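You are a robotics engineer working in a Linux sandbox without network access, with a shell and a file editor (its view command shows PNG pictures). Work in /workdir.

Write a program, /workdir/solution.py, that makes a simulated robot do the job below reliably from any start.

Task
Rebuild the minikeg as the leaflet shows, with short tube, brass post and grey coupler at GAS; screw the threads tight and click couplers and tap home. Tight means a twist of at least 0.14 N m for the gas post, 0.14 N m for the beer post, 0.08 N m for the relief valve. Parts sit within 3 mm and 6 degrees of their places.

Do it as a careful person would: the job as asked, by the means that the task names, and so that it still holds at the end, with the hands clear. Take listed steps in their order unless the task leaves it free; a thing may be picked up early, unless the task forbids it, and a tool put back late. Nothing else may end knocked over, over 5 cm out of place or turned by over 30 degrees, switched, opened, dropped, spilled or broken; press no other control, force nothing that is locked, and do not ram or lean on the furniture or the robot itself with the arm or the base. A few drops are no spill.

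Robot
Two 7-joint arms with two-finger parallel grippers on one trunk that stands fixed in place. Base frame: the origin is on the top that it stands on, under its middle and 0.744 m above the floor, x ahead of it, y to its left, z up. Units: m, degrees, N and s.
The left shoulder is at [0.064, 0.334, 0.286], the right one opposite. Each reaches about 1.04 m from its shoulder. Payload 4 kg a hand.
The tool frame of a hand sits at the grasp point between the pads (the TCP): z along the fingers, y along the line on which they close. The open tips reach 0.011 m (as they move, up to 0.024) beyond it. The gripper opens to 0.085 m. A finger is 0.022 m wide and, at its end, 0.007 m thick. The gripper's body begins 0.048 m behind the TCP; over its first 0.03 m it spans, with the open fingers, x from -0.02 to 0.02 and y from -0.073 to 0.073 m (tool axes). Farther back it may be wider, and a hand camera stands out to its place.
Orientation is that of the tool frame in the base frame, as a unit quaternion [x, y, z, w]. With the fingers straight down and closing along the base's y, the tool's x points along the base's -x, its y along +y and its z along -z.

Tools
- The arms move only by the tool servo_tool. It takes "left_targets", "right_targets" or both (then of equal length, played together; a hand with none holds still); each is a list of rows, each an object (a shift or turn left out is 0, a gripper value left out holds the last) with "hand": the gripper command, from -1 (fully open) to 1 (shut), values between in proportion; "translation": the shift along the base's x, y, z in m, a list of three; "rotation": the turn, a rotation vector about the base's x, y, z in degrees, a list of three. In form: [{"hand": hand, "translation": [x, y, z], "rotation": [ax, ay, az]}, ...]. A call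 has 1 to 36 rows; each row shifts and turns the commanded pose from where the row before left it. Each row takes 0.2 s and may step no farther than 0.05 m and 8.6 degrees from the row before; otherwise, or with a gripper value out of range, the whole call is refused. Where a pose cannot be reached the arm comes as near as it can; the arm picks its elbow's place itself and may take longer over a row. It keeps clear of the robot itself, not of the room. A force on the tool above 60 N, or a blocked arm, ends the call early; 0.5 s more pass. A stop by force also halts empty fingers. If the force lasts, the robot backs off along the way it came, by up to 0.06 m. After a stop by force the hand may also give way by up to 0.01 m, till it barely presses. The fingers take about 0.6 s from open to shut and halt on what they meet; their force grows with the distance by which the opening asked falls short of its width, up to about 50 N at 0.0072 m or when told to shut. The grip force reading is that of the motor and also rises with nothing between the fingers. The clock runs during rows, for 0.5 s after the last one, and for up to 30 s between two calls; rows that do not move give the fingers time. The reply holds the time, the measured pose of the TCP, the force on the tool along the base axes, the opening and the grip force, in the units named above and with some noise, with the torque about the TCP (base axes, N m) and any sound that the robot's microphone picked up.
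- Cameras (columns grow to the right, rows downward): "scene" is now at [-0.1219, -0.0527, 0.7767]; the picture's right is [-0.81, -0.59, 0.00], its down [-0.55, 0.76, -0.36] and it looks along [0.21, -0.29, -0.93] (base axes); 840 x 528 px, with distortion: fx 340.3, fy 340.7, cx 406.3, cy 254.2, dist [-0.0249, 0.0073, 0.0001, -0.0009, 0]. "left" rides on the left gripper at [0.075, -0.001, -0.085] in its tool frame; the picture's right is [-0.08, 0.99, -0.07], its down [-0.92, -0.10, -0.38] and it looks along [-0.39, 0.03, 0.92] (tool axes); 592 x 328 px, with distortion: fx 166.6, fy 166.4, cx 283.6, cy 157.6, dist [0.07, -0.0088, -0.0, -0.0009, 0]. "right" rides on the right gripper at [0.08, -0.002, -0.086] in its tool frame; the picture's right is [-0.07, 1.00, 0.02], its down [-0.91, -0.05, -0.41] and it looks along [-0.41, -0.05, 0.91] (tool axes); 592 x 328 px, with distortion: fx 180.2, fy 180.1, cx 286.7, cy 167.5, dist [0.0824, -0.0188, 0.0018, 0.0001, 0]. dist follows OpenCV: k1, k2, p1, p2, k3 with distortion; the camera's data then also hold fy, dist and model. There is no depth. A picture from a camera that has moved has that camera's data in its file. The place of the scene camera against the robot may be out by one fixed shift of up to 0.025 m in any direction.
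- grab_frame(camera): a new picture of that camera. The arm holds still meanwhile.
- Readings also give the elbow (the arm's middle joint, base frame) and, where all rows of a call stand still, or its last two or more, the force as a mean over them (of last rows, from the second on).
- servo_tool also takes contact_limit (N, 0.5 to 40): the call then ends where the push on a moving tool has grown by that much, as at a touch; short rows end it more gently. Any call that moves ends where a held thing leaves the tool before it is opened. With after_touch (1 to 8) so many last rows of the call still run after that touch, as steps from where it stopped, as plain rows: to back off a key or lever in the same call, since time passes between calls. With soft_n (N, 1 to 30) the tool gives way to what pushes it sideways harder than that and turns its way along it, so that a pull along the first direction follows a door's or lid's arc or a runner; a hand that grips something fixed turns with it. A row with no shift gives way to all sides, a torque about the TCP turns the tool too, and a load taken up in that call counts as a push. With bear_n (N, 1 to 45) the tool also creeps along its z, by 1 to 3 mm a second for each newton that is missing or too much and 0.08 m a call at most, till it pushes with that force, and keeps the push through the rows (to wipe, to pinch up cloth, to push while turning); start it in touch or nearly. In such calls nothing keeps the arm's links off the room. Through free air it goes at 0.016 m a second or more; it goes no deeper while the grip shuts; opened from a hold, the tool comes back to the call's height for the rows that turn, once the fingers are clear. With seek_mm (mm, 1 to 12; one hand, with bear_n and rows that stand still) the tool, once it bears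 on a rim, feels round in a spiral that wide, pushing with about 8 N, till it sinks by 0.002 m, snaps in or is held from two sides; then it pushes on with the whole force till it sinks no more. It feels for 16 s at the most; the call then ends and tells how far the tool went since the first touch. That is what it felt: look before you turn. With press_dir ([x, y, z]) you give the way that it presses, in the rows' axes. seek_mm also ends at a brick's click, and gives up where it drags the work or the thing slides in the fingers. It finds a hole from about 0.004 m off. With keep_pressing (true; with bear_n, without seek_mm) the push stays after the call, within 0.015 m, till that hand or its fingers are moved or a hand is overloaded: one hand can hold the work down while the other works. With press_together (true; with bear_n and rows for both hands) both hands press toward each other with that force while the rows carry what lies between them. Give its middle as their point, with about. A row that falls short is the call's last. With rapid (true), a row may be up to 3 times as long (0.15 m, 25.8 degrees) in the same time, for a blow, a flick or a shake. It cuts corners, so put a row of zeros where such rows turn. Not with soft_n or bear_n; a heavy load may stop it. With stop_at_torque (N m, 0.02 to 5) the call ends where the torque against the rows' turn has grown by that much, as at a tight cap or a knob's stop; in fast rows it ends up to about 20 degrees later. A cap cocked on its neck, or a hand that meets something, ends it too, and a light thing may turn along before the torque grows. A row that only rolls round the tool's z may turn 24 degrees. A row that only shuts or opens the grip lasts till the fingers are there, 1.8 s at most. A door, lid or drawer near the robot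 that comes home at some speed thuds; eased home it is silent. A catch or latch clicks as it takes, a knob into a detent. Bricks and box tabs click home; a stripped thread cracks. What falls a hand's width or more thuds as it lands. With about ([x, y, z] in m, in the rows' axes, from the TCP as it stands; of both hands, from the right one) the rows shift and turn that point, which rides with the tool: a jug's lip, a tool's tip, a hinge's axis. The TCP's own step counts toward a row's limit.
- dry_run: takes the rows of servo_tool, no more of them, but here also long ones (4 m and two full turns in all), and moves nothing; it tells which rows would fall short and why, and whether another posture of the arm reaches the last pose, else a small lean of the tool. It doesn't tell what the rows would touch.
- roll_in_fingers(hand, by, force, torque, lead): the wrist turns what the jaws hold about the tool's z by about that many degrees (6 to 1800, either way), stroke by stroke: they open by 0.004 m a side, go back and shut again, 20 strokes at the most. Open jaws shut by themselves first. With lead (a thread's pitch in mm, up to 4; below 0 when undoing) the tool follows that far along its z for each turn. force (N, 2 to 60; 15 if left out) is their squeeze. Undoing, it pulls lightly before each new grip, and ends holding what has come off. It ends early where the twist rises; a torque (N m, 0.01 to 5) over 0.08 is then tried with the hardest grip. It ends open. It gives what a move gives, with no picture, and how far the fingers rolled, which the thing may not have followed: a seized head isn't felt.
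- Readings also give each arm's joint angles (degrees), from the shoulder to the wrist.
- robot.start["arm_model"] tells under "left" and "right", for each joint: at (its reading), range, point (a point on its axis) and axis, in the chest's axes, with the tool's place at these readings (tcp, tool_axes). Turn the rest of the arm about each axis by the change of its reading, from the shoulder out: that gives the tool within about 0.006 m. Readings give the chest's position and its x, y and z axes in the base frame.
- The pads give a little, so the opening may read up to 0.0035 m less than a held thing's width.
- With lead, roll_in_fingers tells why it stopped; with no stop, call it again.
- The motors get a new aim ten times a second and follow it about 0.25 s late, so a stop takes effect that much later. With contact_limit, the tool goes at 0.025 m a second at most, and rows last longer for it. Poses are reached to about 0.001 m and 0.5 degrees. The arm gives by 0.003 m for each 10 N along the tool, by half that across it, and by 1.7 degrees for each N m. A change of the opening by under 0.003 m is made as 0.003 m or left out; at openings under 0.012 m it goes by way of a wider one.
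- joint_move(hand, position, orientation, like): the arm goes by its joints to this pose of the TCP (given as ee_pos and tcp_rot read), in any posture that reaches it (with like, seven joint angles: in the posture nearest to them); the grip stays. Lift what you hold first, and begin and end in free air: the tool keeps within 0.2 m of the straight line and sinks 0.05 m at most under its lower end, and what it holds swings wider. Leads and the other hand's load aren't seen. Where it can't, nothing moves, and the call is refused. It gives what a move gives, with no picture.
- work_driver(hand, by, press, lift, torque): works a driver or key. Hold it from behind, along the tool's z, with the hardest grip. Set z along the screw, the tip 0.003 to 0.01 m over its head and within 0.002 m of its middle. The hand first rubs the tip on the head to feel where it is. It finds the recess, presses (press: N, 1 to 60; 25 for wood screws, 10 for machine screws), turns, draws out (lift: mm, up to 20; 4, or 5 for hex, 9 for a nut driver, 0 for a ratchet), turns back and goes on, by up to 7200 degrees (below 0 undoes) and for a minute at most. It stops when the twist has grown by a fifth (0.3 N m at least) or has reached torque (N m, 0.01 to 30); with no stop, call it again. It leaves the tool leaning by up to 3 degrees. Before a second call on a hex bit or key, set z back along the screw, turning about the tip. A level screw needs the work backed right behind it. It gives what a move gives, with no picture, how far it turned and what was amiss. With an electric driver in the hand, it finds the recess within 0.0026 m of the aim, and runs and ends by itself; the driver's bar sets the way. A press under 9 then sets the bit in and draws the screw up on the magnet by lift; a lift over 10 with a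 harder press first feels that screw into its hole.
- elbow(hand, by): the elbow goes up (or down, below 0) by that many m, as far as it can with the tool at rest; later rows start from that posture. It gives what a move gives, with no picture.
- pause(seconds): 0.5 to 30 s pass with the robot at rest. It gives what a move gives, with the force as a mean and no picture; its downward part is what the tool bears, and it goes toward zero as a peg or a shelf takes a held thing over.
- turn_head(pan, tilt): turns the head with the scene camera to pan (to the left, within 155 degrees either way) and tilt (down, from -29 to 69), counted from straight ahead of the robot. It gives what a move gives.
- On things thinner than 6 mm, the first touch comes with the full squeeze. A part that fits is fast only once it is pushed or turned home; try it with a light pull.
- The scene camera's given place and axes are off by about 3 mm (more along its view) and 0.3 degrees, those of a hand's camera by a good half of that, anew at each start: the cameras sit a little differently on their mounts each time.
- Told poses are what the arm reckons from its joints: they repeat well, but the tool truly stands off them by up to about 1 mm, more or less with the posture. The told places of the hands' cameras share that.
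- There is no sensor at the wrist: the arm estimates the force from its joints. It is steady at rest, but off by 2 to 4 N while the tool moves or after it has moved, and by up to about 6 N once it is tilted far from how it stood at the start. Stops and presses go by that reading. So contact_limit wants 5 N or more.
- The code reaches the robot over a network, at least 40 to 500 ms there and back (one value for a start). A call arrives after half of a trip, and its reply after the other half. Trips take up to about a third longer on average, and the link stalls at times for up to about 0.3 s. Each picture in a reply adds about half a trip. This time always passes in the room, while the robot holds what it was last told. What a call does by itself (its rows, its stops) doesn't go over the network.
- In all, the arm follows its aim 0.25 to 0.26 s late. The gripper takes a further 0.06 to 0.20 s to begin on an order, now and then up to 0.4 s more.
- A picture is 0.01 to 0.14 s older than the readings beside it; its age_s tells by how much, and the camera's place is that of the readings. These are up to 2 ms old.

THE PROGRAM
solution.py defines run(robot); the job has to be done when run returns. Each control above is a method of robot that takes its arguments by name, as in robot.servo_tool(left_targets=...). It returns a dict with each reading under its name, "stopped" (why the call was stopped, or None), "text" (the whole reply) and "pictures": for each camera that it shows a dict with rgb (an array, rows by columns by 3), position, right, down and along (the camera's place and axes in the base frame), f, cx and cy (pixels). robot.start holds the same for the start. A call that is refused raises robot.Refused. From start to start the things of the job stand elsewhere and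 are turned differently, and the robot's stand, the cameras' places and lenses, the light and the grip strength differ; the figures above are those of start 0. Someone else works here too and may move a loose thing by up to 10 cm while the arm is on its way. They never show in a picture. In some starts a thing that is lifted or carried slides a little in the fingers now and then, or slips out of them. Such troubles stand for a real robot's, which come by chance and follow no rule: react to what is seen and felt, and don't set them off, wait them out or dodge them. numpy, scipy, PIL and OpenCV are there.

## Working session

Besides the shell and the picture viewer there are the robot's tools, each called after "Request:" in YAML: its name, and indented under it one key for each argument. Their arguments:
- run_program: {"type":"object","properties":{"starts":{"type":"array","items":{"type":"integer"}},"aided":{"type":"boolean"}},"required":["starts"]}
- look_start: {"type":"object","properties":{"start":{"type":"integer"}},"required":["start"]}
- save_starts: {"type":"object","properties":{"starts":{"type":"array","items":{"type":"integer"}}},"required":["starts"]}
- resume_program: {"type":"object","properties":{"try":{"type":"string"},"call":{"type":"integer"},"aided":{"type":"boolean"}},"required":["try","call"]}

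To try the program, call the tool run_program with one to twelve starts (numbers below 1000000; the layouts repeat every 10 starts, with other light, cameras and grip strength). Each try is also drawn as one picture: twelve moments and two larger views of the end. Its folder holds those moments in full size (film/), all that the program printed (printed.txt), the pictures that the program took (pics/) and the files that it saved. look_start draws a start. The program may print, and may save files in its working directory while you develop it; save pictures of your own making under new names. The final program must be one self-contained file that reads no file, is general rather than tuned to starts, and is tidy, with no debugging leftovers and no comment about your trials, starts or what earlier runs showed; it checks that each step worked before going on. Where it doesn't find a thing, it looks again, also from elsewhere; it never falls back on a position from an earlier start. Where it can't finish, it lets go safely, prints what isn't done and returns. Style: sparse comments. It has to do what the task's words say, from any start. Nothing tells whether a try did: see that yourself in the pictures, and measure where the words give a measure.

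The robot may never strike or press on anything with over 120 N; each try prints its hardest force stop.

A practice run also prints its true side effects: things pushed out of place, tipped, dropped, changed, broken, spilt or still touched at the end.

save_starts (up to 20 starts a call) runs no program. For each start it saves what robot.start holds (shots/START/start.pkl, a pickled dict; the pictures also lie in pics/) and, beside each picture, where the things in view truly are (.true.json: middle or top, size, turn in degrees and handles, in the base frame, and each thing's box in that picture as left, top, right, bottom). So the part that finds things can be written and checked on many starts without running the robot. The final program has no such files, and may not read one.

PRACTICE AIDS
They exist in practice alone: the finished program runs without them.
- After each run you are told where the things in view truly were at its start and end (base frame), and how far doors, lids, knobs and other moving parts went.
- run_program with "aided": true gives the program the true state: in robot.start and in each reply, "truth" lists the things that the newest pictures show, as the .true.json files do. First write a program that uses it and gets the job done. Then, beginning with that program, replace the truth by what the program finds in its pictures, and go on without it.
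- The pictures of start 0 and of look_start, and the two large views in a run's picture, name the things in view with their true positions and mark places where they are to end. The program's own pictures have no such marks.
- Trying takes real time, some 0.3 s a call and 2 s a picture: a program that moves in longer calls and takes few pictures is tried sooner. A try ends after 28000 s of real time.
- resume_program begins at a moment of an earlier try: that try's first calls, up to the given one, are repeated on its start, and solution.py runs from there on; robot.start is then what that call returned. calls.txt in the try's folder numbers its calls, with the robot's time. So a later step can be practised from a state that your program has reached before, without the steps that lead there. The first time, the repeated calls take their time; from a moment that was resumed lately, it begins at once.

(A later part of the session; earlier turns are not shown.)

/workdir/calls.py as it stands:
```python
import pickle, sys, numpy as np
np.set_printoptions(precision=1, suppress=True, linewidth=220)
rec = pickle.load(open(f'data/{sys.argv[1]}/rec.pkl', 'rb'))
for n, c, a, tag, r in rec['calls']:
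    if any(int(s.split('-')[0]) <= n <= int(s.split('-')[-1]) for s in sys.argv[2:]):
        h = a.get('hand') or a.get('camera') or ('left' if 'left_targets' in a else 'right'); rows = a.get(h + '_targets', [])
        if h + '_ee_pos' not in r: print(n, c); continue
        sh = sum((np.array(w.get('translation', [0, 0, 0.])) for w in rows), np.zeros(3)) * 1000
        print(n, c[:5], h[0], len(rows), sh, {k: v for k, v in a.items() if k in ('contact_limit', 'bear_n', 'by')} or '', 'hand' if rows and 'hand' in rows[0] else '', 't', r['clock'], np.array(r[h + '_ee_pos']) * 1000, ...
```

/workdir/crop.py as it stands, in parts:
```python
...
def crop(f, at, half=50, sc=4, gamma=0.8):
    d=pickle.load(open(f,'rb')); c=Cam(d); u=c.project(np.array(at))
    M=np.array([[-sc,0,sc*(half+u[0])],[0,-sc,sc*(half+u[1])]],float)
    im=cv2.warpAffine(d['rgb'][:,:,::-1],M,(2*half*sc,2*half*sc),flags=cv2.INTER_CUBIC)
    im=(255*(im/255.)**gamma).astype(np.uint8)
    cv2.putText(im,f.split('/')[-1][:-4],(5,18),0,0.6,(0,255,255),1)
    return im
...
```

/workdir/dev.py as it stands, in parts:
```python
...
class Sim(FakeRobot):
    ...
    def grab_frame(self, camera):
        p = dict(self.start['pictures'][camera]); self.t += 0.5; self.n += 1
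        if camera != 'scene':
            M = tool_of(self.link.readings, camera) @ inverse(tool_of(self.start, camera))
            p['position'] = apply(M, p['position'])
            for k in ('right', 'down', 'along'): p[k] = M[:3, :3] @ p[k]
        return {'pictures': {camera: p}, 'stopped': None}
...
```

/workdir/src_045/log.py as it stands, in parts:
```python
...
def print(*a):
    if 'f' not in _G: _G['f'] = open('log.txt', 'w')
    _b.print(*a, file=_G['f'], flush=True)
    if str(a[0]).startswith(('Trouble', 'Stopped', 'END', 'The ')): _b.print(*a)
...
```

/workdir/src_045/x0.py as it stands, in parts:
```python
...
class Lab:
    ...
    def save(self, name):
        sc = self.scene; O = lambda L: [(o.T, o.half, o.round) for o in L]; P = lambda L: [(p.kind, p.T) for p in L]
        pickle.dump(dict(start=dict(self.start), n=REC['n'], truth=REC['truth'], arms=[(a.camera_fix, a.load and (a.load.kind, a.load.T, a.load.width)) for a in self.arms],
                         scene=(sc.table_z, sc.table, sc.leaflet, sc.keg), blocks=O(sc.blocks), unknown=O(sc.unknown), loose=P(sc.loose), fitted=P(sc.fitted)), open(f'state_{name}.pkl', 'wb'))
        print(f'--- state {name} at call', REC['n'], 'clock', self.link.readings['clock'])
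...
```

```bash
cd /workdir && cp -r runs/045_start* data/; ls runs/045_start133; tail -175 runs/045_start133/calls.txt | awk '{printf "%s %s %s; ", $1,$2,substr($4,1,5)}'; echo; ls runs/045_start133/pics/*.png | sed 's/.*\///' | sort -n | tail -24
```

```text
calls.txt
film
film.png
pics
printed.txt
solution.py
732 1986.8 servo; 733 1988.0 servo; 734 1989.2 servo; 735 1990.6 servo; 736 1992.0 servo; 737 1993.9 servo; 738 1996.8 joint; 739 1999.6 joint; 740 2000.1 grab_; 741 2005.1 joint; 742 2005.6 grab_; 743 2009.1 servo; 744 2013.1 joint; 745 2015.7 joint; 746 2016.2 grab_; 747 2017.6 servo; 748 2021.4 servo; 749 2023.3 servo; 750 2025.0 servo; 751 2028.1 joint; 752 2031.3 joint; 753 2034.5 joint; 754 2037.8 joint; 755 2038.3 grab_; 756 2039.0 grab_; 757 2040.8 servo; 758 2042.0 servo; 759 2043.2 servo; 760 2044.3 servo; 761 2045.5 servo; 762 2046.6 servo; 763 2047.8 servo; 764 2048.9 servo; 765 2050.0 servo; 766 2051.2 servo; 767 2052.4 servo; 768 2053.6 servo; 769 2054.8 servo; 770 2056.1 servo; 771 2057.3 servo; 772 2058.4 servo; 773 2059.7 servo; 774 2060.8 servo; 775 2062.0 servo; 776 2063.2 servo; 777 2064.3 servo; 778 2065.5 servo; 779 2066.6 servo; 780 2067.8 servo; 781 2069.0 servo; 782 2071.9 servo; 783 2073.3 servo; 784 2074.4 servo; 785 2076.2 servo; 786 2076.6 grab_; 787 2078.5 joint; 788 2080.2 servo; 789 2080.6 grab_; 790 2082.2 servo; 791 2085.2 servo; 792 2086.7 servo; 793 2088.6 servo; 794 2090.3 servo; 795 2093.6 servo; 796 2096.1 joint; 797 2098.7 joint; 798 2099.1 grab_; 799 2100.6 servo; 800 2104.3 servo; 801 2105.9 servo; 802 2107.7 servo; 803 2113.1 joint; 804 2118.6 joint; 805 2122.2 servo; 806 2123.3 servo; 807 2124.6 servo; 808 2125.8 servo; 809 2126.9 servo; 810 2128.1 servo; 811 2129.4 servo; 812 2131.0 servo; 813 2132.8 servo; 814 2135.1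 joint; 815 2137.5 joint; 816 2140.1 joint; 817 2140.5 grab_; 818 2144.7 joint; 819 2145.1 grab_; 820 2147.7 servo; 821 2150.2 joint; 822 2150.7 grab_; 823 2152.2 servo; 824 2156.8 servo; 825 2158.3 servo; 826 2160.1 servo; 827 2163.6 joint; 828 2165.2 joint; 829 2165.7 grab_; 830 2166.4 grab_; 831 2168.0 servo; 832 2169.2 servo; 833 2170.3 servo; 834 2171.6 servo; 835 2172.7 servo; 836 2174.1 servo; 837 2175.2 servo; 838 2176.4 servo; 839 2177.6 servo; 840 2178.7 servo; 841 2179.9 servo; 842 2181.0 servo; 843 2182.3 servo; 844 2183.4 servo; 845 2184.6 servo; 846 2185.7 servo; 847 2186.8 servo; 848 2187.9 servo; 849 2189.1 servo; 850 2190.3 servo; 851 2192.6 servo; 852 2194.0 servo; 853 2195.2 servo; 854 2196.9 servo; 855 2197.4 grab_; 856 2199.7 servo; 857 2202.8 joint; 858 2205.9 joint; 859 2208.9 joint; 860 2211.4 joint; 861 2213.9 joint; 862 2214.4 grab_; 863 2215.9 servo; 864 2219.6 servo; 865 2221.1 servo; 866 2222.9 servo; 867 2227.2 joint; 868 2231.3 joint; 869 2231.8 grab_; 870 2232.5 grab_; 871 2234.4 servo; 872 2235.6 servo; 873 2236.7 servo; 874 2237.9 servo; 875 2239.0 servo; 876 2240.2 servo; 877 2241.3 servo; 878 2242.5 servo; 879 2243.7 servo; 880 2244.9 servo; 881 2246.1 servo; 882 2247.3 servo; 883 2248.5 servo; 884 2249.7 servo; 885 2250.8 servo; 886 2252.0 servo; 887 2253.2 servo; 888 2254.3 servo; 889 2256.3 servo; 890 2257.7 servo; 891 2258.9 servo; 892 2260.6 servo; 893 2261.0 grab_; 894 2263.3 joint; 895 2264.9 joint; 896 2266.2 servo; 897 2266.7 grab_; 898 2268.3 servo; 899 2271.3 servo; 900 2272.8 servo; 901 2274.4 servo; 902 2276.2 servo; 903 2279.1 joint; 904 2281.6 joint; 905 2283.9 joint; 906 2286.9 joint; 
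744_left.png
753_right.png
770_right.png
773_right.png
783_left.png
803_left.png
805_left.png
809_left.png
819_left.png
820_left.png
850_left.png
853_left.png
862_left.png
881_left.png
883_left.png
887_left.png
894_left.png
895_left.png
920_left.png
927_right.png
934_right.png
935_right.png
959_right.png
963_right.png
```

View /workdir/runs/045_start133/film.png

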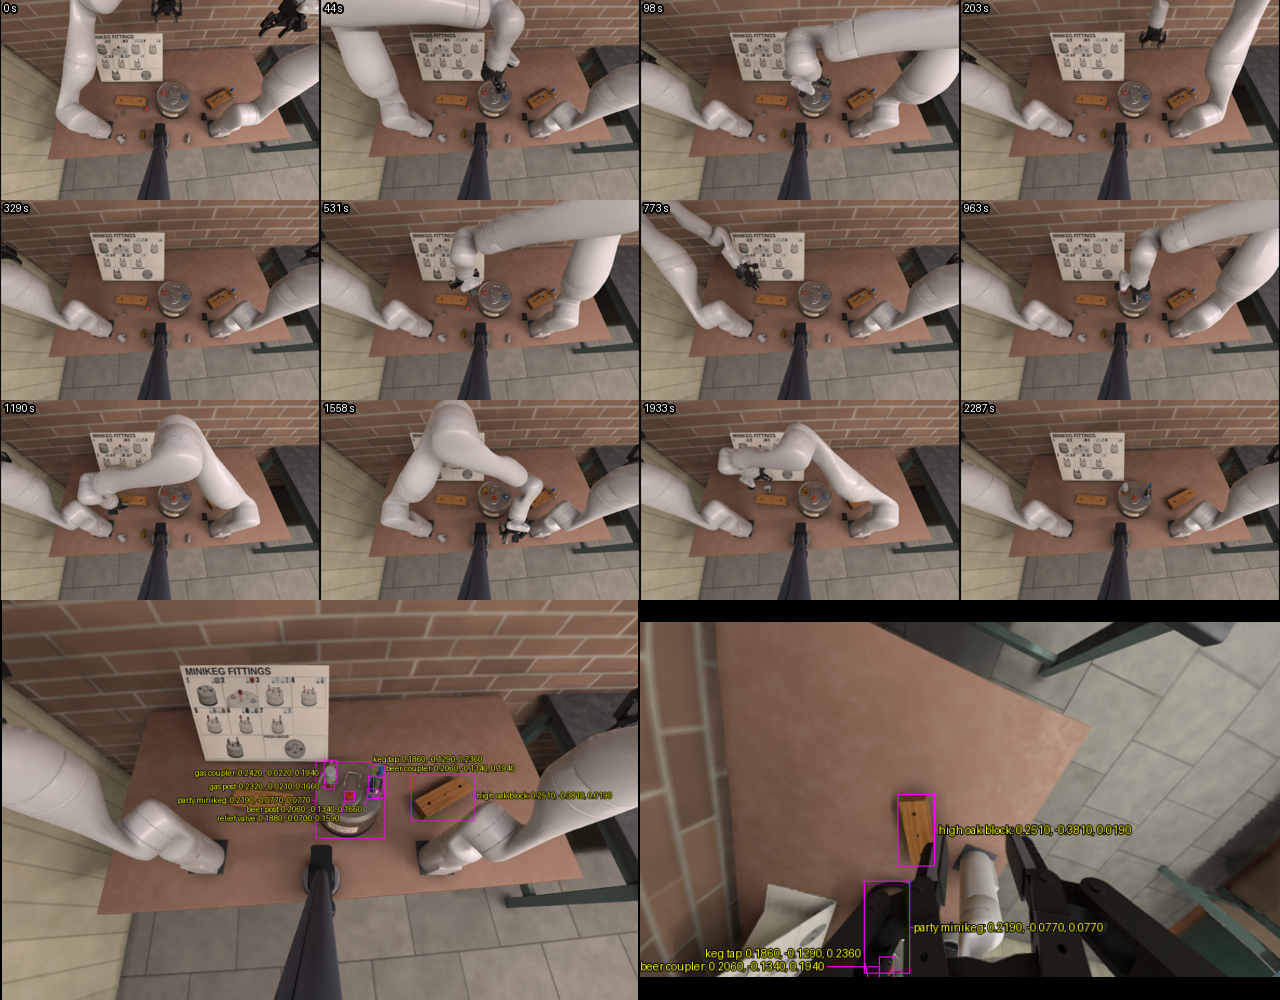

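```bash
cd /workdir && python3 -c "
from PIL import Image, ImageDraw
N=['820_left','850_left','853_left','895_left','920_left','963_right']
im=Image.new('RGB',(1400,1320))
for i,n in enumerate(N):
    a=Image.open(f'runs/045_start133/pics/{n}.png').convert('RGB').crop((120,20,470,240)).resize((700,440),Image.LANCZOS); ImageDraw.Draw(a).text((5,5),n,fill='yellow'); im.paste(a,(700*(i%2),440*(i//2)))
im.save('v/p133.png')
"; cat > solution.py <<'E'
import numpy as np
from scipy.spatial.transform import Rotation
def run(robot):
    r=robot.start
    for k in ('left_ee_pos','left_gripper_width','left_ft_force','left_ft_torque','left_joint angles'): print(k, r[k])
    print(np.round(Rotation.from_quat(r['left_tcp_rot']).as_matrix(),3))
    def show(tag):
        for t in robot.grab_frame(camera='left')['truth']:
            if t['name'] in ('gas coupler','party minikeg','gas post'): print(tag, t['name'], t['centre'], t['yaw'], t['tilt'])
    show('start')
    r=robot.servo_tool(left_targets=[{'hand':1}]); print(r['left_ee_pos'], r['left_gripper_width'], r['left_ft_force'], r['left_ft_torque']); show('shut')
    r=robot.servo_tool(left_targets=[{'hand':1-40/42.5}]); print(r['left_ee_pos'], r['left_gripper_width'], r['left_ft_force']); show('open')
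    r=robot.servo_tool(left_targets=[{'translation':[0,0,0.02]}]*3); show('up')
E
```

```text
(no output)
```

View /workdir/v/p133.png

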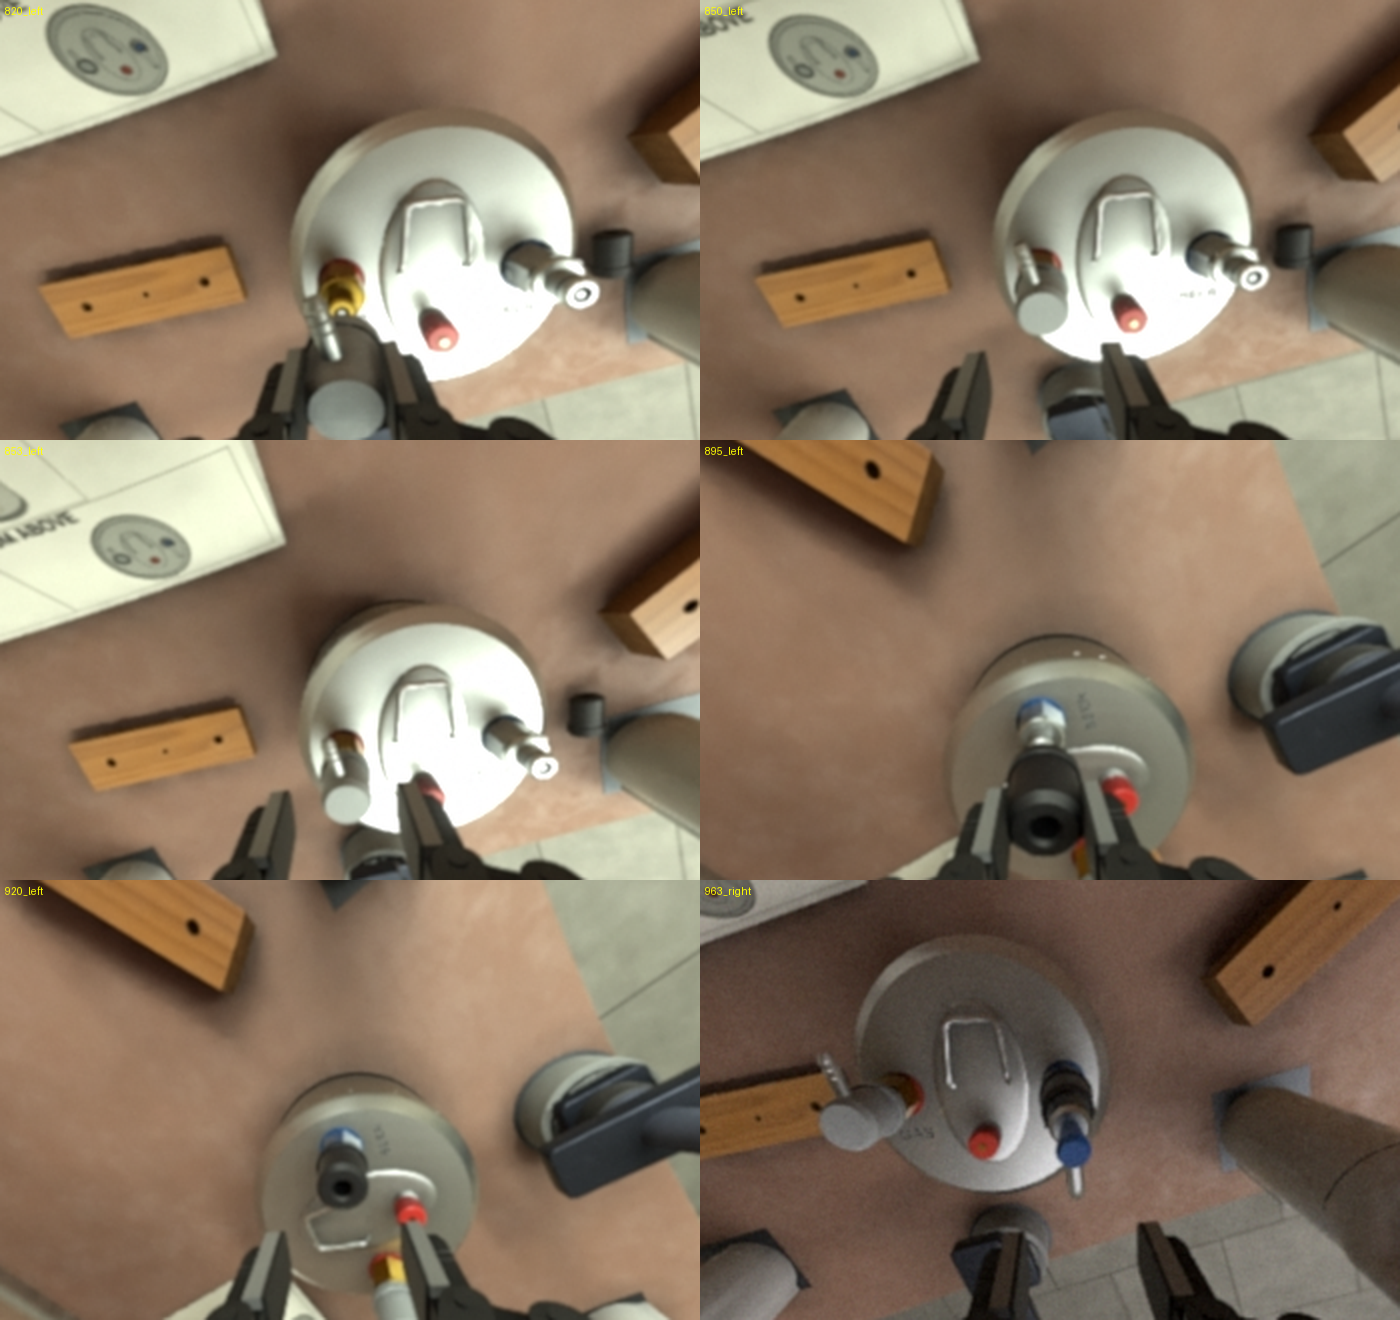

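Request:
resume_program:
  try: "045_start133"
  call: 791
  aided: true

```text
start 133: the program ran to its end; ended at 2093 s after 7 calls; force stops 0; side effects: none; picture: runs/046_start133/film.png
truly, at the start (base frame, m): party minikeg middle [0.22, -0.076, 0.077], turned -103.0 degrees; short dip tube middle [0.138, 0.267, 0.021], turned -143.0 degrees; poppet middle [0.162, 0.225, 0.005], turned 93.0 degrees; long dip tube middle [0.221, -0.327, 0.067], turned -170.0 degrees; poppet middle [0.251, -0.381, 0.053], turned 23.0 degrees; gas post middle [0.034, 0.098, 0.012], turned -1.0 degrees; gas coupler middle [0.012, 0.212, 0.012], turned -31.0 degrees; beer post middle [0.007, -0.158, 0.012], turned -6.0 degrees; beer coupler middle [0.133, -0.262, 0.015], turned -6.0 degrees; relief valve middle [0.189, 0.086, 0.009], turned -126.0 degrees; keg tap middle [0.263, -0.445, 0.061], turned -61.0 degrees; leaflet middle [0.487, 0.192, 0.132], turned -90.0 degrees; high oak block middle [0.251, -0.381, 0.019], turned -61.0 degrees
truly, at the end (base frame, m): party minikeg middle [0.219, -0.077, 0.077], turned -103.0 degrees; gas post middle [0.232, -0.021, 0.166], turned 152.0 degrees; gas coupler middle [0.242, -0.022, 0.194], turned -95.0 degrees; beer post middle [0.206, -0.134, 0.166], turned -98.0 degrees; beer coupler middle [0.133, -0.262, 0.015], turned -6.0 degrees; relief valve middle [0.188, -0.07, 0.159], turned 174.0 degrees; keg tap middle [0.263, -0.445, 0.061], turned -61.0 degrees; low oak block middle [0.24, 0.187, 0.009], turned -95.0 degrees; leaflet middle [0.487, 0.192, 0.132], turned -90.0 degrees; high oak block middle [0.251, -0.381, 0.019], turned -61.0 degrees
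left_ee_pos [0.2624, -0.0274, 0.2222]
left_gripper_width 0.0403
left_ft_force [-1.2, 0.9, 1.9]
left_ft_torque [-0.24, -0.1, 0.03]
left_joint angles [58.6, 18.9, -2.0, 100.1, 0.5, 61.1, -47.3]
[[ 0.973 -0.232 -0.004]
 [-0.232 -0.973 -0.002]
 [-0.004  0.002 -1.   ]]
start party minikeg [0.219, -0.077, 0.077] -103.0 0
start gas post [0.232, -0.021, 0.166] 157.0 0
start gas coupler [0.242, -0.02, 0.194] -90.0 0
[0.2644, -0.0245, 0.222] 0.0093 [2.1, 6.6, 2.0] [-0.25, 0.01, 0.34]
shut party minikeg [0.219, -0.077, 0.077] -103.0 0
shut gas post [0.232, -0.021, 0.166] 152.0 0
shut gas coupler [0.242, -0.022, 0.194] -95.0 0
[0.2645, -0.0245, 0.2219] 0.04 [-0.6, 1.6, 1.3]
open party minikeg [0.219, -0.077, 0.077] -103.0 0
open gas post [0.232, -0.021, 0.166] 152.0 0
open gas coupler [0.242, -0.022, 0.194] -95.0 0
up party minikeg [0.219, -0.077, 0.077] -103.0 0
up gas post [0.232, -0.021, 0.166] 152.0 0
up gas coupler [0.242, -0.022, 0.194] -95.0 0
```

```bash
cd /workdir; grep -h -A12 "advance.*gas coupler" data/040_start123/log.txt | cut -c1-200 | tail -30; grep -n "align" -A4 data/040_start123/log.txt | cut -c1-200; cat src/log.py
```

```text
28:Exp 011: posts touch at foot 149; roll_in_fingers has ~60 s limit -> stopped None means NOT tight, call again. state runs/011_start26/'state_beer post_in.pkl' call 425.
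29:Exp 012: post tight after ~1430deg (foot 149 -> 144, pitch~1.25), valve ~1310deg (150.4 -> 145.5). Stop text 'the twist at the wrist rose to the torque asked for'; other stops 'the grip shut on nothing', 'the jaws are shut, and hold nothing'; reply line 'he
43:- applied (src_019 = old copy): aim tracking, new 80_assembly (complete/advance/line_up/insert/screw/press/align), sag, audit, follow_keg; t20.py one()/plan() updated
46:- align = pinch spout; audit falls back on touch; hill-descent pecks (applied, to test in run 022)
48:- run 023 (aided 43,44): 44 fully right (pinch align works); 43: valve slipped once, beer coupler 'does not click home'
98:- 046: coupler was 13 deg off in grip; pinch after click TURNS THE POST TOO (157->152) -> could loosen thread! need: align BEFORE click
advance t=2028 n=780 pic=125 gas coupler GAS
  pick t=2028 n=780 pic=125 gas coupler right slant 103 open 47 q [ 83.  51. -30.  92.  47.  45.  92.]
    confirm t=2054 n=789 pic=125 
      confirm -> moved [-1.6  0.3 -0. ] 
  set_down t=2063 n=794 pic=126 
advance t=2086 n=806 pic=126 gas coupler GAS
    examine t=2086 n=806 pic=126 [329.8 226.2  -0.6] 0.000 promise 2.00
      examine -> gas coupler [330.2 224.9  15.3] tilt 93 share 0.61 ev 202 
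  pick t=2091 n=810 pic=128 gas coupler left slant 53 open 47 q [ 42.  50.   0. 107.  22.  61.  13.]
    confirm t=2121 n=820 pic=128 
      confirm -> moved [ 0.4 -0.6 -0. ] 
  set_down t=2130 n=825 pic=129 
advance t=2154 n=837 pic=129 gas coupler GAS
    examine t=2154 n=837 pic=129 [320.3 350.3  -0.6] 0.000 promise 2.00
      examine -> gas coupler [317.4 346.3  20.9] tilt 0 share 0.60 ev 275 
  pick t=2167 n=842 pic=131 gas coupler left slant 0 open 43 q [-47.  49. -65. 139.  76.  45.  64.]
    confirm t=2178 n=845 pic=131 
      confirm -> moved [-0.1  0.4 -0. ] 
  fit t=2187 n=850 pic=132 
      sag -> 0.1
      sight_keg True [ 0.3 -0.4  0. ] [ 0.   0.  -0.1] 0.58 701
        lower False foot [-58.1   0.3 182.4] F [ 2.4  0.2 -0.7] n 864
        lower True foot [-58.2   0.1 175.6] F [ 2.9  0.7 -0.7] n 868
    press t=2214 n=868 pic=134 z 212.8
      [879 servo_tool] heard: snap
230:    align t=2233 n=884 pic=135 
231-      sight_keg True [0.1 0.2 0. ] [0.  0.  0.1] 0.57 703
232-    fit -> 
233-advance t=2246 n=892 pic=136 beer coupler BEER
234-  pick t=2246 n=892 pic=136 beer coupler right slant 54 open 43 q [  9.  46.   0. 137. -16.  38.   1.]
--
267:    align t=2450 n=1008 pic=147 
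268-      sight_keg True [ 0.3 -0.1 -0. ] [0. 0. 0.] 0.61 576
269-    fit -> 
270-END t=2476 calls 1021 pics 148 cpu 175 rss 497


import pickle, time as _time, traceback as _tb
np.set_printoptions(precision=1, suppress=True, linewidth=200)
REC = dict(pics=[], tag=[], calls=[], n=0)
NAMES = {'short dip tube': 'short tube', 'long dip tube': 'long tube', 'keg tap': 'tap'}
_G = {}
import builtins as _b
def print(*a):
    if 'f' not in _G: _G['f'] = open('log.txt', 'w')
    _b.print(*a, file=_G['f'], flush=True)
    if str(a[0]).startswith(('Trouble', 'Stopped', 'END', 'The ')): _b.print(*a)
_call = Link.call
def _logged(self, control, **a):
    REC['n'] += 1; _G['link'] = self
    if self.readings['clock'] > _G.get('cap', 4500): raise SystemError('dev time cap')
    reply = _call(self, control, **a)
    REC['calls'].append((REC['n'], control, a, '/'.join(REC['tag']), {k: v for k, v in reply.items() if k not in ('pictures', 'text')}))
    if control == 'grab_frame':
        e = _G['eyes']; sc = e.scene
        REC['pics'].append(dict(camera=a['camera'], n=REC['n'], tag='/'.join(REC['tag']), truth=reply.get('truth'), read={k: v for k, v in self.readings.items() if k.endswith(('ee_pos', 'tcp_rot', 'width', 'angles', 'clock'))},
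            load={m.name: m.load and dict(vars(m.load)) for m in e.arms}, fix={m.name: m.camera_fix for m in e.arms}, scene=(sc.table_z, sc.table, sc.leaflet, None if sc.keg is None else sc.keg.copy()),
            blocks=[(b.T, b.half) for b in sc.blocks], loose=[(p.kind, p.T, p.buried) for p in sc.loose], fitted=[(STEPS.index(s), T) for s, T in sc.fitted.items()]))
        for m in e.arms:
            if m.load and m.name == a['camera'] and reply.get('truth'): print('      load truth', m.load.kind, 'pic', len(REC['pics']), 'open %.1f' % (m.opening * 1000), _against(m.load.kind, m.tool @ m.load.T, m.tool))
    extra = [l for l in reply.get('text', '').split('\n') if l and not l.startswith(('clock', 'left_', 'right_', 'chest ', 'head pan', 'left joints allow', 'right joints allow', 'stops so far', 'strokes'))]
    if control == 'roll_in_fingers':
        m = _G['eyes'].arms[a['hand'] == 'right']; _G['rolled'] = _G.get('rolled', 0) + reply.get('fingers rolled', 0)
        extra = [] if len(extra) == 1 and _G['rolled'] > 130 else extra + [f"sum {_G['rolled']} q7 {np.degrees(m.joints[6]):.0f} open {m.opening * 1000:.1f} at {m.tool[:3, 3] * 1000} F {m.reading('ft_force')}"]
    if extra and control != 'grab_frame': print('      [%d %s]' % (REC['n'], control), ' | '.join(extra)[:400])
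    return reply
Link.call = _logged
def _against(kind, T, frame=np.eye(4)):
    ts = [t for t in _G['link'].readings.get('truth') or [] if NAMES.get(t['name'], t['name']) == kind]
    if not ts: return ''
    c = apply(T, [{'gas coupler': 0.0095, 'tap': 0.02}.get(kind, 0), 0, LENGTH[kind] / 2]); t = min(ts, key=lambda t: np.linalg.norm(t['centre'] - c))
    yaw = ' yaw %.0f' % ((t['yaw'] - 90 - heading(T[:3, 0]) + 180) % 360 - 180) if kind in SPOUTED and T[2, 2] > .9 else ''
    return f"true-mine {frame[:3, :3].T @ (t['centre'] - c) * 1000} tilt {t['tilt']}/{degrees_between(T[:3, 2], UP):.0f}{yaw}"
def _wrap(cls, name, before=None, after=None):
    f = getattr(cls, name, None)
    if f is None: return
    def g(self, *a, **k):
        REC['tag'].append(name)
        if before: print('  ' * (len(REC['tag']) - 1) + f"{name} t={_G['link'].readings['clock']:.0f} n={REC['n']} pic={len(REC['pics'])}", before(self, *a))
        try: r = f(self, *a, **k)
        finally: REC['tag'].pop()
        if after: print('  ' * (len(REC['tag']) + 1) + name + ' ->', after(self, r, *a))
        return r
    setattr(cls, name, g)
_init = Eyes.__init__
def _eyes(self, link, *a): _G['eyes'] = self; _G['link'] = link; REC['start'] = dict(link.robot.start); _init(self, link, *a)
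Eyes.__init__ = _eyes
def _part(p): return f"{p.kind} {p.middle * 1000} tilt {degrees_between(p.T[:3, 2], UP):.0f} share {p.share:.2f} ev {p.evidence:.0f} {_against(p.kind, p.T)}"
def _ex0(s, site, kinds): _G['known'] = list(s.scene.loose); return f'{site.spot * 1000} {site.depth:.3f} promise {site.promise:.2f}'
def _delta(A, B): return f"{(B - A)[:3, 3] * 1000} {np.degrees(turn_between(A, B))}"
def _keg(s, T):
    t = [t for t in _G['link'].readings.get('truth') or [] if t['name'] == 'party minikeg']
    return f"{T[:3, 3] * 1000} {heading(T[:3, 0]):.1f} " + (f"true {t[0]['centre'][:2]} {t[0]['foot_top_z'][0]} {t[0]['yaw']}" if t else '')
def _c0(s, arm, part): _G['T'] = part.middle; return ''
def _s0(s, *a): _G['rolled'] = 0; return ''
def _l0(s, arm, *a): _G['L'] = arm.load.T; return ''
_wrap(Survey, 'calibrate', lambda s: '', lambda s, r: _keg(s, s.scene.keg) + ''.join(' ' + _delta(np.eye(4), m.camera_fix) for m in s.arms))
_wrap(Survey, 'touch', None, lambda s, r, tops: f'{r * 1000:.1f} seen {tops[0][2] * 1000:.1f}')
_wrap(Assembly, 'align', lambda s, seat: _against(seat.kind, seat.at(s.scene, seat.home)))
_wrap(Survey, 'search')
_wrap(Survey, 'busy_sites', lambda s, v, a: f'{a.spot * 1000} {a.radius} {s.missing()}', lambda s, r, *a: [round(float(q.promise), 2) for q in r])
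_wrap(Survey, 'examine', _ex0, lambda s, r, *a: r and _part(r))
_wrap(Survey, 'confirm', _c0, lambda s, r, arm, p: f"moved {(p.middle - _G['T']) * 1000} {_against(p.kind, p.T)}")
def _k0(s, v): _G['K'] = s.scene.keg
_sk = Survey.sight_keg
def _sight(s, v):
    K = s.scene.keg; r = _sk(s, v); print('      sight_keg', r, _delta(K, s.scene.keg) + ' %.2f %.0f' % support([v], s.scene.keg_solids(), s.scene.keg)); return r
Survey.sight_keg = _sight
_wrap(Survey, 'sag', None, lambda s, r, arm: '%.1f' % (r * 1000))
_wrap(Survey, 'shows_seated', None, lambda s, r, v, seat: f'{seat.kind} {seat.port} {r}')
_wrap(Survey, 'spout_error', None, lambda s, r, seat: f'{r:.1f} ' + _against(seat.kind, seat.at(s.scene, seat.home)))
_wrap(Survey, 'audit')
_wrap(Survey, 'follow_keg', lambda s: '', lambda s, r: _keg(s, s.scene.keg))
_low = Arm.lower
def _lower(m, *a):
    r = _low(m, *a)
    if m.load and 'insert' in REC['tag']: print('        lower', r, 'foot', (inverse(_G['eyes'].scene.keg) @ m.tool @ m.load.T)[:3, 3] * 1000, 'F', m.reading('ft_force'), 'n', REC['n'])
    return r
Arm.lower = _lower
_ease = Arm.ease_off
def _ease_off(m):
    if 'press' in REC['tag']: print('        pressed give %.1f' % (m.give * 1000), 'z %.1f' % (m.tool[2, 3] * 1000), 'F', m.reading('ft_force'))
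    _ease(m)
Arm.ease_off = _ease_off
_wrap(Assembly, 'insert')
_wrap(Assembly, 'press', lambda s, arm, *a: 'z %.1f' % (arm.tool[2, 3] * 1000))
_wrap(Eyes, 'sweep')
_wrap(Assembly, 'advance', lambda s, seat: f'{seat.kind} {seat.port}')
_wrap(Assembly, 'pick', lambda s, p, m: f'{p.kind} {m.way.arm.name} slant {m.grip.slant:.0f} open {m.grip.opening * 1000:.0f} q {np.degrees(m.way.posture).round()}')
_wrap(Assembly, 'set_down', lambda s, *a: '')
_wrap(Assembly, 'fit', lambda s, *a: '', lambda s, r, arm, seat: _against(seat.kind, seat.at(s.scene, seat.home)))
_wrap(Assembly, 'screw', _s0)
_wrap(Assembly, 'recover', lambda s, *a: '')
_run = run
def run(robot):
    t0 = _time.process_time()
    try: _run(robot)
    except Exception as e: print('CRASH', _tb.format_exc()); _b.print('CRASH', repr(e))
    finally:
        pickle.dump(REC, open('rec.pkl', 'wb')); import resource; print('END t=%.0f calls %d pics %d cpu %.0f rss %.0f' % (_G['link'].readings['clock'], REC['n'], len(REC['pics']), _time.process_time() - t0, resource.getrusage(0).ru_maxrss / 1024))
```

```bash
cd /workdir; cat > t70.py <<'E'
import pickle,glob,numpy as np
from scipy.spatial.transform import Rotation
for d in sorted(glob.glob('data/0[34]*_start*/rec.pkl')):
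    R=pickle.load(open(d,'rb')); out=[]
    C=[c for c in R.get('calls',[]) if c[3].endswith('align') and c[1]=='servo_tool']
    for p,c in zip(C,C[1:]):
        h='left' if 'left_targets' in c[2] else 'right'
        if c[2][h+'_targets'][0].get('hand')==1:
            r,b=c[4],p[4]; Rm=Rotation.from_quat(r[h+'_tcp_rot']).as_matrix()
            out.append('w %.1f Fy %+.1f Tz %+.2f'%(r[h+'_gripper_width']*1000, (np.subtract(r[h+'_ft_force'],b[h+'_ft_force']))@Rm[:,1], r[h+'_ft_torque'][2]-b[h+'_ft_torque'][2]))
    if out: print(d[5:-8], ' | '.join(out))
E
python3 t70.py
```

```text
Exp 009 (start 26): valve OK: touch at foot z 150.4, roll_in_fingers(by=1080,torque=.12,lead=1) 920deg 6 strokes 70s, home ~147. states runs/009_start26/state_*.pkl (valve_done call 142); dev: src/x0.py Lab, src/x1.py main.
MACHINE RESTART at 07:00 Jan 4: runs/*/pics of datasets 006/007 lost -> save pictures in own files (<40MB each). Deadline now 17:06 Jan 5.
Exp 010: tubes (flange grip, drop 5mm) and poppets (stem grip) went in fine; tube middles keg z 134 / 93, poppet middle 170 (foot ~149, touch force at 148.6). Replay on resume is NOT exact (valve was lost in replay).
Exp 011: posts touch at foot 149; roll_in_fingers has ~60 s limit -> stopped None means NOT tight, call again. state runs/011_start26/'state_beer post_in.pkl' call 425.
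030_start100 w 7.9 Fy -0.4 Tz -0.01 | w 9.2 Fy +0.8 Tz +0.05
030_start101 w 7.9 Fy +2.8 Tz -0.07 | w 8.6 Fy +0.3 Tz -0.07
030_start96 w 7.9 Fy -1.5 Tz -0.09 | w 8.9 Fy +0.3 Tz +0.02
030_start97 w 8.0 Fy -2.2 Tz +0.12 | w 9.2 Fy +1.2 Tz -0.03
030_start98 w 8.0 Fy +1.0 Tz -0.08 | w 9.2 Fy +1.3 Tz +0.08
031_start102 w 8.0 Fy -1.8 Tz -0.09
031_start103 w 8.0 Fy +0.2 Tz +0.04 | w 9.1 Fy +0.1 Tz +0.01
031_start105 w 8.0 Fy -1.5 Tz -0.10 | w 9.2 Fy +0.6 Tz +0.09
031_start106 w 8.1 Fy +0.2 Tz -0.28 | w 8.7 Fy +1.8 Tz +0.11
031_start107 w 8.1 Fy +0.3 Tz +0.09 | w 9.1 Fy -0.1 Tz +0.06
038_start108 w 8.0 Fy -2.3 Tz +0.01 | w 8.8 Fy -3.0 Tz -0.06
038_start109 w 7.9 Fy +0.1 Tz -0.12 | w 8.9 Fy +1.5 Tz +0.13
038_start110 w 8.0 Fy -0.8 Tz -0.02 | w 9.2 Fy -0.0 Tz +0.05
038_start112 w 8.1 Fy -0.1 Tz -0.06 | w 9.2 Fy -0.9 Tz +0.08
038_start114 w 8.0 Fy -2.2 Tz -0.07 | w 9.3 Fy +0.1 Tz +0.03
039_start47 w 8.0 Fy -0.4 Tz +0.10 | w 9.2 Fy +0.6 Tz -0.10
040_start111 w 8.1 Fy +3.6 Tz -0.15 | w 8.7 Fy +3.4 Tz +0.01
040_start115 w 8.0 Fy -1.4 Tz -0.04 | w 9.3 Fy +0.9 Tz +0.00
040_start116 w 7.9 Fy -2.6 Tz -0.25 | w 8.9 Fy -2.8 Tz -0.06
040_start117 w 8.0 Fy -0.5 Tz +0.06 | w 8.8 Fy -1.9 Tz -0.23
040_start120 w 8.2 Fy +0.4 Tz -0.02 | w 8.8 Fy +0.0 Tz -0.02
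040_start123 w 8.0 Fy +0.7 Tz -0.02 | w 8.8 Fy -3.2 Tz -0.02
```

```bash
cd /workdir && cat > solution.py <<'E'
import numpy as np
def run(robot):
    def show(tag,r):
        d={t['name']:t['yaw'] for t in robot.grab_frame(camera='left')['truth']}
        print(tag, 'w %.1f'%(r['left_gripper_width']*1000), r['left_ft_force'], r['left_ft_torque'][2], 'keg', d.get('party minikeg'), 'post', d.get('gas post'), 'coupler', d.get('gas coupler'), r.get('heard'))
    r=robot.servo_tool(left_targets=[{'hand':1}]); show('shut',r)
    total=0
    for a in (4,4,4,4,4,4,-8,-8,-4,-4,-4,-4):
        about=(np.array([0.232,-0.021,0.222])-r['left_ee_pos']).tolist(); total+=a
        r=robot.servo_tool(left_targets=[{'rotation':[0,0,a/2]}]*2, about=about); show(total,r)
    r=robot.servo_tool(left_targets=[{'hand':1-40/42.5}]); show('open',r)
E
```

```text
(no output)
```

Request:
resume_program:
  try: "045_start133"
  call: 791
  aided: true

```text
start 133: the program ran to its end; ended at 2115 s after 28 calls; force stops 0; side effects: none; picture: runs/047_start133/film.png
truly, at the start (base frame, m): party minikeg middle [0.22, -0.076, 0.077], turned -103.0 degrees; short dip tube middle [0.138, 0.267, 0.021], turned -143.0 degrees; poppet middle [0.162, 0.225, 0.005], turned 93.0 degrees; long dip tube middle [0.221, -0.327, 0.067], turned -170.0 degrees; poppet middle [0.251, -0.381, 0.053], turned 23.0 degrees; gas post middle [0.034, 0.098, 0.012], turned -1.0 degrees; gas coupler middle [0.012, 0.212, 0.012], turned -31.0 degrees; beer post middle [0.007, -0.158, 0.012], turned -6.0 degrees; beer coupler middle [0.133, -0.262, 0.015], turned -6.0 degrees; relief valve middle [0.189, 0.086, 0.009], turned -126.0 degrees; keg tap middle [0.263, -0.445, 0.061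], turned -61.0 degrees; leaflet middle [0.487, 0.192, 0.132], turned -90.0 degrees; high oak block middle [0.251, -0.381, 0.019], turned -61.0 degrees
truly, at the end (base frame, m): party minikeg middle [0.218, -0.083, 0.077], turned -107.0 degrees; gas post middle [0.235, -0.027, 0.166], turned 148.0 degrees; gas coupler middle [0.245, -0.029, 0.194], turned -99.0 degrees; beer post middle [0.201, -0.138, 0.166], turned -102.0 degrees; beer coupler middle [0.133, -0.262, 0.015], turned -6.0 degrees; relief valve middle [0.188, -0.073, 0.159], turned 170.0 degrees; keg tap middle [0.263, -0.445, 0.061], turned -61.0 degrees; low oak block middle [0.24, 0.187, 0.009], turned -95.0 degrees; leaflet middle [0.487, 0.192, 0.132], turned -90.0 degrees; high oak block middle [0.251, -0.381, 0.019], turned -61.0 degrees
shut w 9.3 [1.4, 5.9, 1.9] 0.35 keg -103.0 post 152.0 coupler -95.0 None
4 w 8.4 [2.5, 3.5, 0.7] 0.27 keg -103.0 post 152.0 coupler -95.0 None
8 w 8.1 [4.0, -1.0, 0.3] -0.07 keg -103.0 post 152.0 coupler -95.0 None
12 w 8.1 [2.7, -2.5, 0.3] -0.19 keg -103.0 post 155.0 coupler -92.0 None
16 w 8.1 [3.3, -2.2, 1.3] -0.1 keg -103.0 post 159.0 coupler -88.0 None
20 w 8.1 [2.4, -1.4, 0.1] -0.07 keg -103.0 post 163.0 coupler -84.0 None
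24 w 8.1 [3.9, -1.3, 1.5] -0.06 keg -103.0 post 167.0 coupler -80.0 None
16 w 8.1 [2.6, 1.3, 0.1] 0.22 keg -103.0 post 161.0 coupler -86.0 None
8 w 8.1 [2.1, 3.0, 1.3] 0.31 keg -103.0 post 153.0 coupler -94.0 None
4 w 8.4 [2.6, 3.9, 1.1] 0.52 keg -103.0 post 152.0 coupler -95.0 None
0 w 8.7 [2.2, 6.6, 3.2] 0.58 keg -103.0 post 152.0 coupler -95.0 None
-4 w 9.6 [7.4, 3.2, 0.5] 0.47 keg -105.0 post 150.0 coupler -97.0 None
-8 w 9.9 [5.9, -1.6, -0.5] 0.56 keg -107.0 post 148.0 coupler -99.0 None
open w 40.0 [-0.4, 1.4, 0.2] 0.04 keg -107.0 post 148.0 coupler -99.0 None
```

```bash
cd /workdir; grep -n roll_in runs/045_start133/calls.txt | awk '{printf "%s ", $1}' | sed 's/:[0-9]*//g'; echo; sed -n '/roll_in/,$p' runs/045_start133/calls.txt | grep -m3 grab; python3 calls.py 040_start123 540-548 | cut -c1-200; grep -n "screw t=" -A2 data/040_start123/log.txt | cut -c1-200; python3 - <<'E'
import json,glob
f=sorted(glob.glob('/workdir/shots/*/pics/*.true.json')+glob.glob('/workdir/shots/*/*.true.json'))[0]
d=json.load(open(f)); print(f); print(json.dumps(d)[:900])
E
```

```text
330 332 334 336 338 340 342 344 346 348 350 352 523 525 527 529 531 533 535 537 539 541 543 545 657 659 661 663 665 667 669 671 673 675 677 679 
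355 1010.7 s grab_frame
359 1024.0 s grab_frame
365 1035.9 s grab_frame
540 roll_ r 0 [0. 0. 0.] {'by': 120}  t 1400.1 [232.2 -19.8 174.3] F [ 1.9 -0.9 -0.5] Tq [19. 11.  2.] w 39.2  
541 servo r 15 [-0.9  0.3 -0.9]   t 1404.0 [230.7 -20.  172.6] F [1.  1.2 1. ] Tq [ 7. 16. -2.] w 39.2  
542 roll_ r 0 [0. 0. 0.] {'by': 120}  t 1412.5 [232.2 -19.1 172. ] F [ 0.6  0.  -0.5] Tq [16. -5.  9.] w 39.2  
543 servo r 16 [-0.9 -0.4  1.4]   t 1416.5 [230.9 -19.6 173.3] F [ 1.6 -0.6  0.7] Tq [31.  4.  2.] w 39.2  
544 roll_ r 0 [0. 0. 0.] {'by': 120}  t 1432.8 [232.  -20.4 173.5] F [ 0.4 -0.9  0.3] Tq [19. -3. -4.] w 39.2  the twist at the wrist rose to the torque asked fo
545 servo r 1 [0. 0. 0.]  hand t 1433.9 [232.  -20.4 173.6] F [ 0.5 -0.9  0.4] Tq [17. -3. -5.] w 39.2  
546 servo r 4 [ 0.  0. 70.]   t 1435.6 [232.  -20.2 244. ] F [0.4 0.8 0.3] Tq [ 9.  1. -6.] w 39.2  
547 grab_frame
548 joint r 0 [0. 0. 0.]   t 1439.4 [ 212.9 -145.2  266.1] F [ 1.3  1.5 -0.1] Tq [ -4.  15. -30.] w 39.2  
57:    screw t=848 n=336 pic=65 
58-      [337 roll_in_fingers] fingers rolled: 120.0 | sum 120.0 q7 -107 open 29.1 at [187.8 -69.5 185.2] F [ 0.1  0.1 -0.1]
59-      [359 roll_in_fingers] fingers rolled: 88.0 | stopped: the twist at the wrist rose to the torque asked for | sum 1408.0 q7 -47 open 29.1 at [187.8 -69.7 180.3] F [ 0.6 -0.6 -1. ]
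--
131:    screw t=1280 n=521 pic=89 
132-      [522 roll_in_fingers] fingers rolled: 120.0 | sum 120.0 q7 1 open 39.2 at [232.  -19.9 177.7] F [ 1.5  0.5 -0.2]
133-      [544 roll_in_fingers] fingers rolled: 87.0 | stopped: the twist at the wrist rose to the torque asked for | sum 1407.0 q7 50 open 39.2 at [232.  -20.4 173.5] F [ 0.4 -0.9  0.3]
--
198:    screw t=1872 n=754 pic=124 
199-      [755 roll_in_fingers] fingers rolled: 120.0 | sum 120.0 q7 127 open 39.2 at [ 206.2 -133.2  177.1] F [ 1.  -0.1 -1.3]
200-      [777 roll_in_fingers] fingers rolled: 87.0 | stopped: the twist at the wrist rose to the torque asked for | sum 1407.0 q7 65 open 39.2 at [ 206.3 -133.   172.2] F [ 0.6  0.  -0.5]
/workdir/shots/0/pics/000_left.true.json
{"time_s": 0.0, "things": [{"name": "party minikeg", "centre": [0.229, -0.302, 0.074], "size": [0.192, 0.192, 0.155], "yaw": 93.0, "tilt": 0, "foot_top_z": [-0.004, 0.151], "box": [21, -26, 204, 70]}, {"name": "short dip tube", "centre": [0.399, -0.039, 0.018], "size": [0.016, 0.016, 0.044], "yaw": 142.0, "tilt": 0, "foot_top_z": [-0.004, 0.04], "box": [280, 92, 286, 98]}, {"name": "poppet", "centre": [0.22, -0.729, 0.017], "size": [0.012, 0.012, 0.041], "yaw": -68.0, "tilt": 0, "foot_top_z": [-0.004, 0.037]}, {"name": "long dip tube", "centre": [0.104, -0.127, 0.064], "size": [0.016, 0.016, 0.127], "yaw": 119.0, "tilt": 0, "foot_top_z": [0.0, 0.127]}, {"name": "poppet", "centre": [0.143, -0.079, 0.05], "size": [0.012, 0.012, 0.041], "yaw": -162.0, "tilt": 0, "foot_top_z": [0.029, 0.07]}, {"name": "gas post", "centre": [0.285, -0.021, 0.009], "size": [0.026, 0.03, 0.048], "yaw": 136.0, "
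```

```bash
cd /workdir && cat > solution.py <<'E'
import numpy as np
def run(robot):
    r=robot.start
    h=min(('left','right'), key=lambda h: r[h+'_ee_pos'][2])
    def servo(rows): return robot.servo_tool(**{h+'_targets':rows})
    def series(name, torques):
        for t in torques:
            r=robot.roll_in_fingers(hand=h, by=30, torque=t, lead=1.5) if t else robot.start
            d={x['name']:x['yaw'] for x in robot.grab_frame(camera=h)['truth']}
            print(name, t, 'rolled', r.get('fingers rolled'), (r['stopped'] or '')[:60], r.get('heard'), 'yaw', d.get(name), 'keg', d.get('party minikeg'))
            if 'crack' in str(r.get('heard')): break
        return r
    r=series('beer post', (0,0.14,0.2,0.25,0.3,0.4,0.5,0.65,0.8))
    r=servo([{'translation':[0,0,0.02]}]*3)
    d=np.array([0.1878,-0.0697,0.2403])-r[h+'_ee_pos']
    servo([{'translation':(d/4).tolist()}]*4); servo([{'hand':1-34/42.5}]); servo([{'translation':[0,0,-0.01]}]*6)
    series('relief valve', (0,0.085,0.12,0.16,0.2,0.25,0.3,0.4,0.5,0.65))
    servo([{'translation':[0,0,0.02]}]*3)
E
```

```text
(no output)
```

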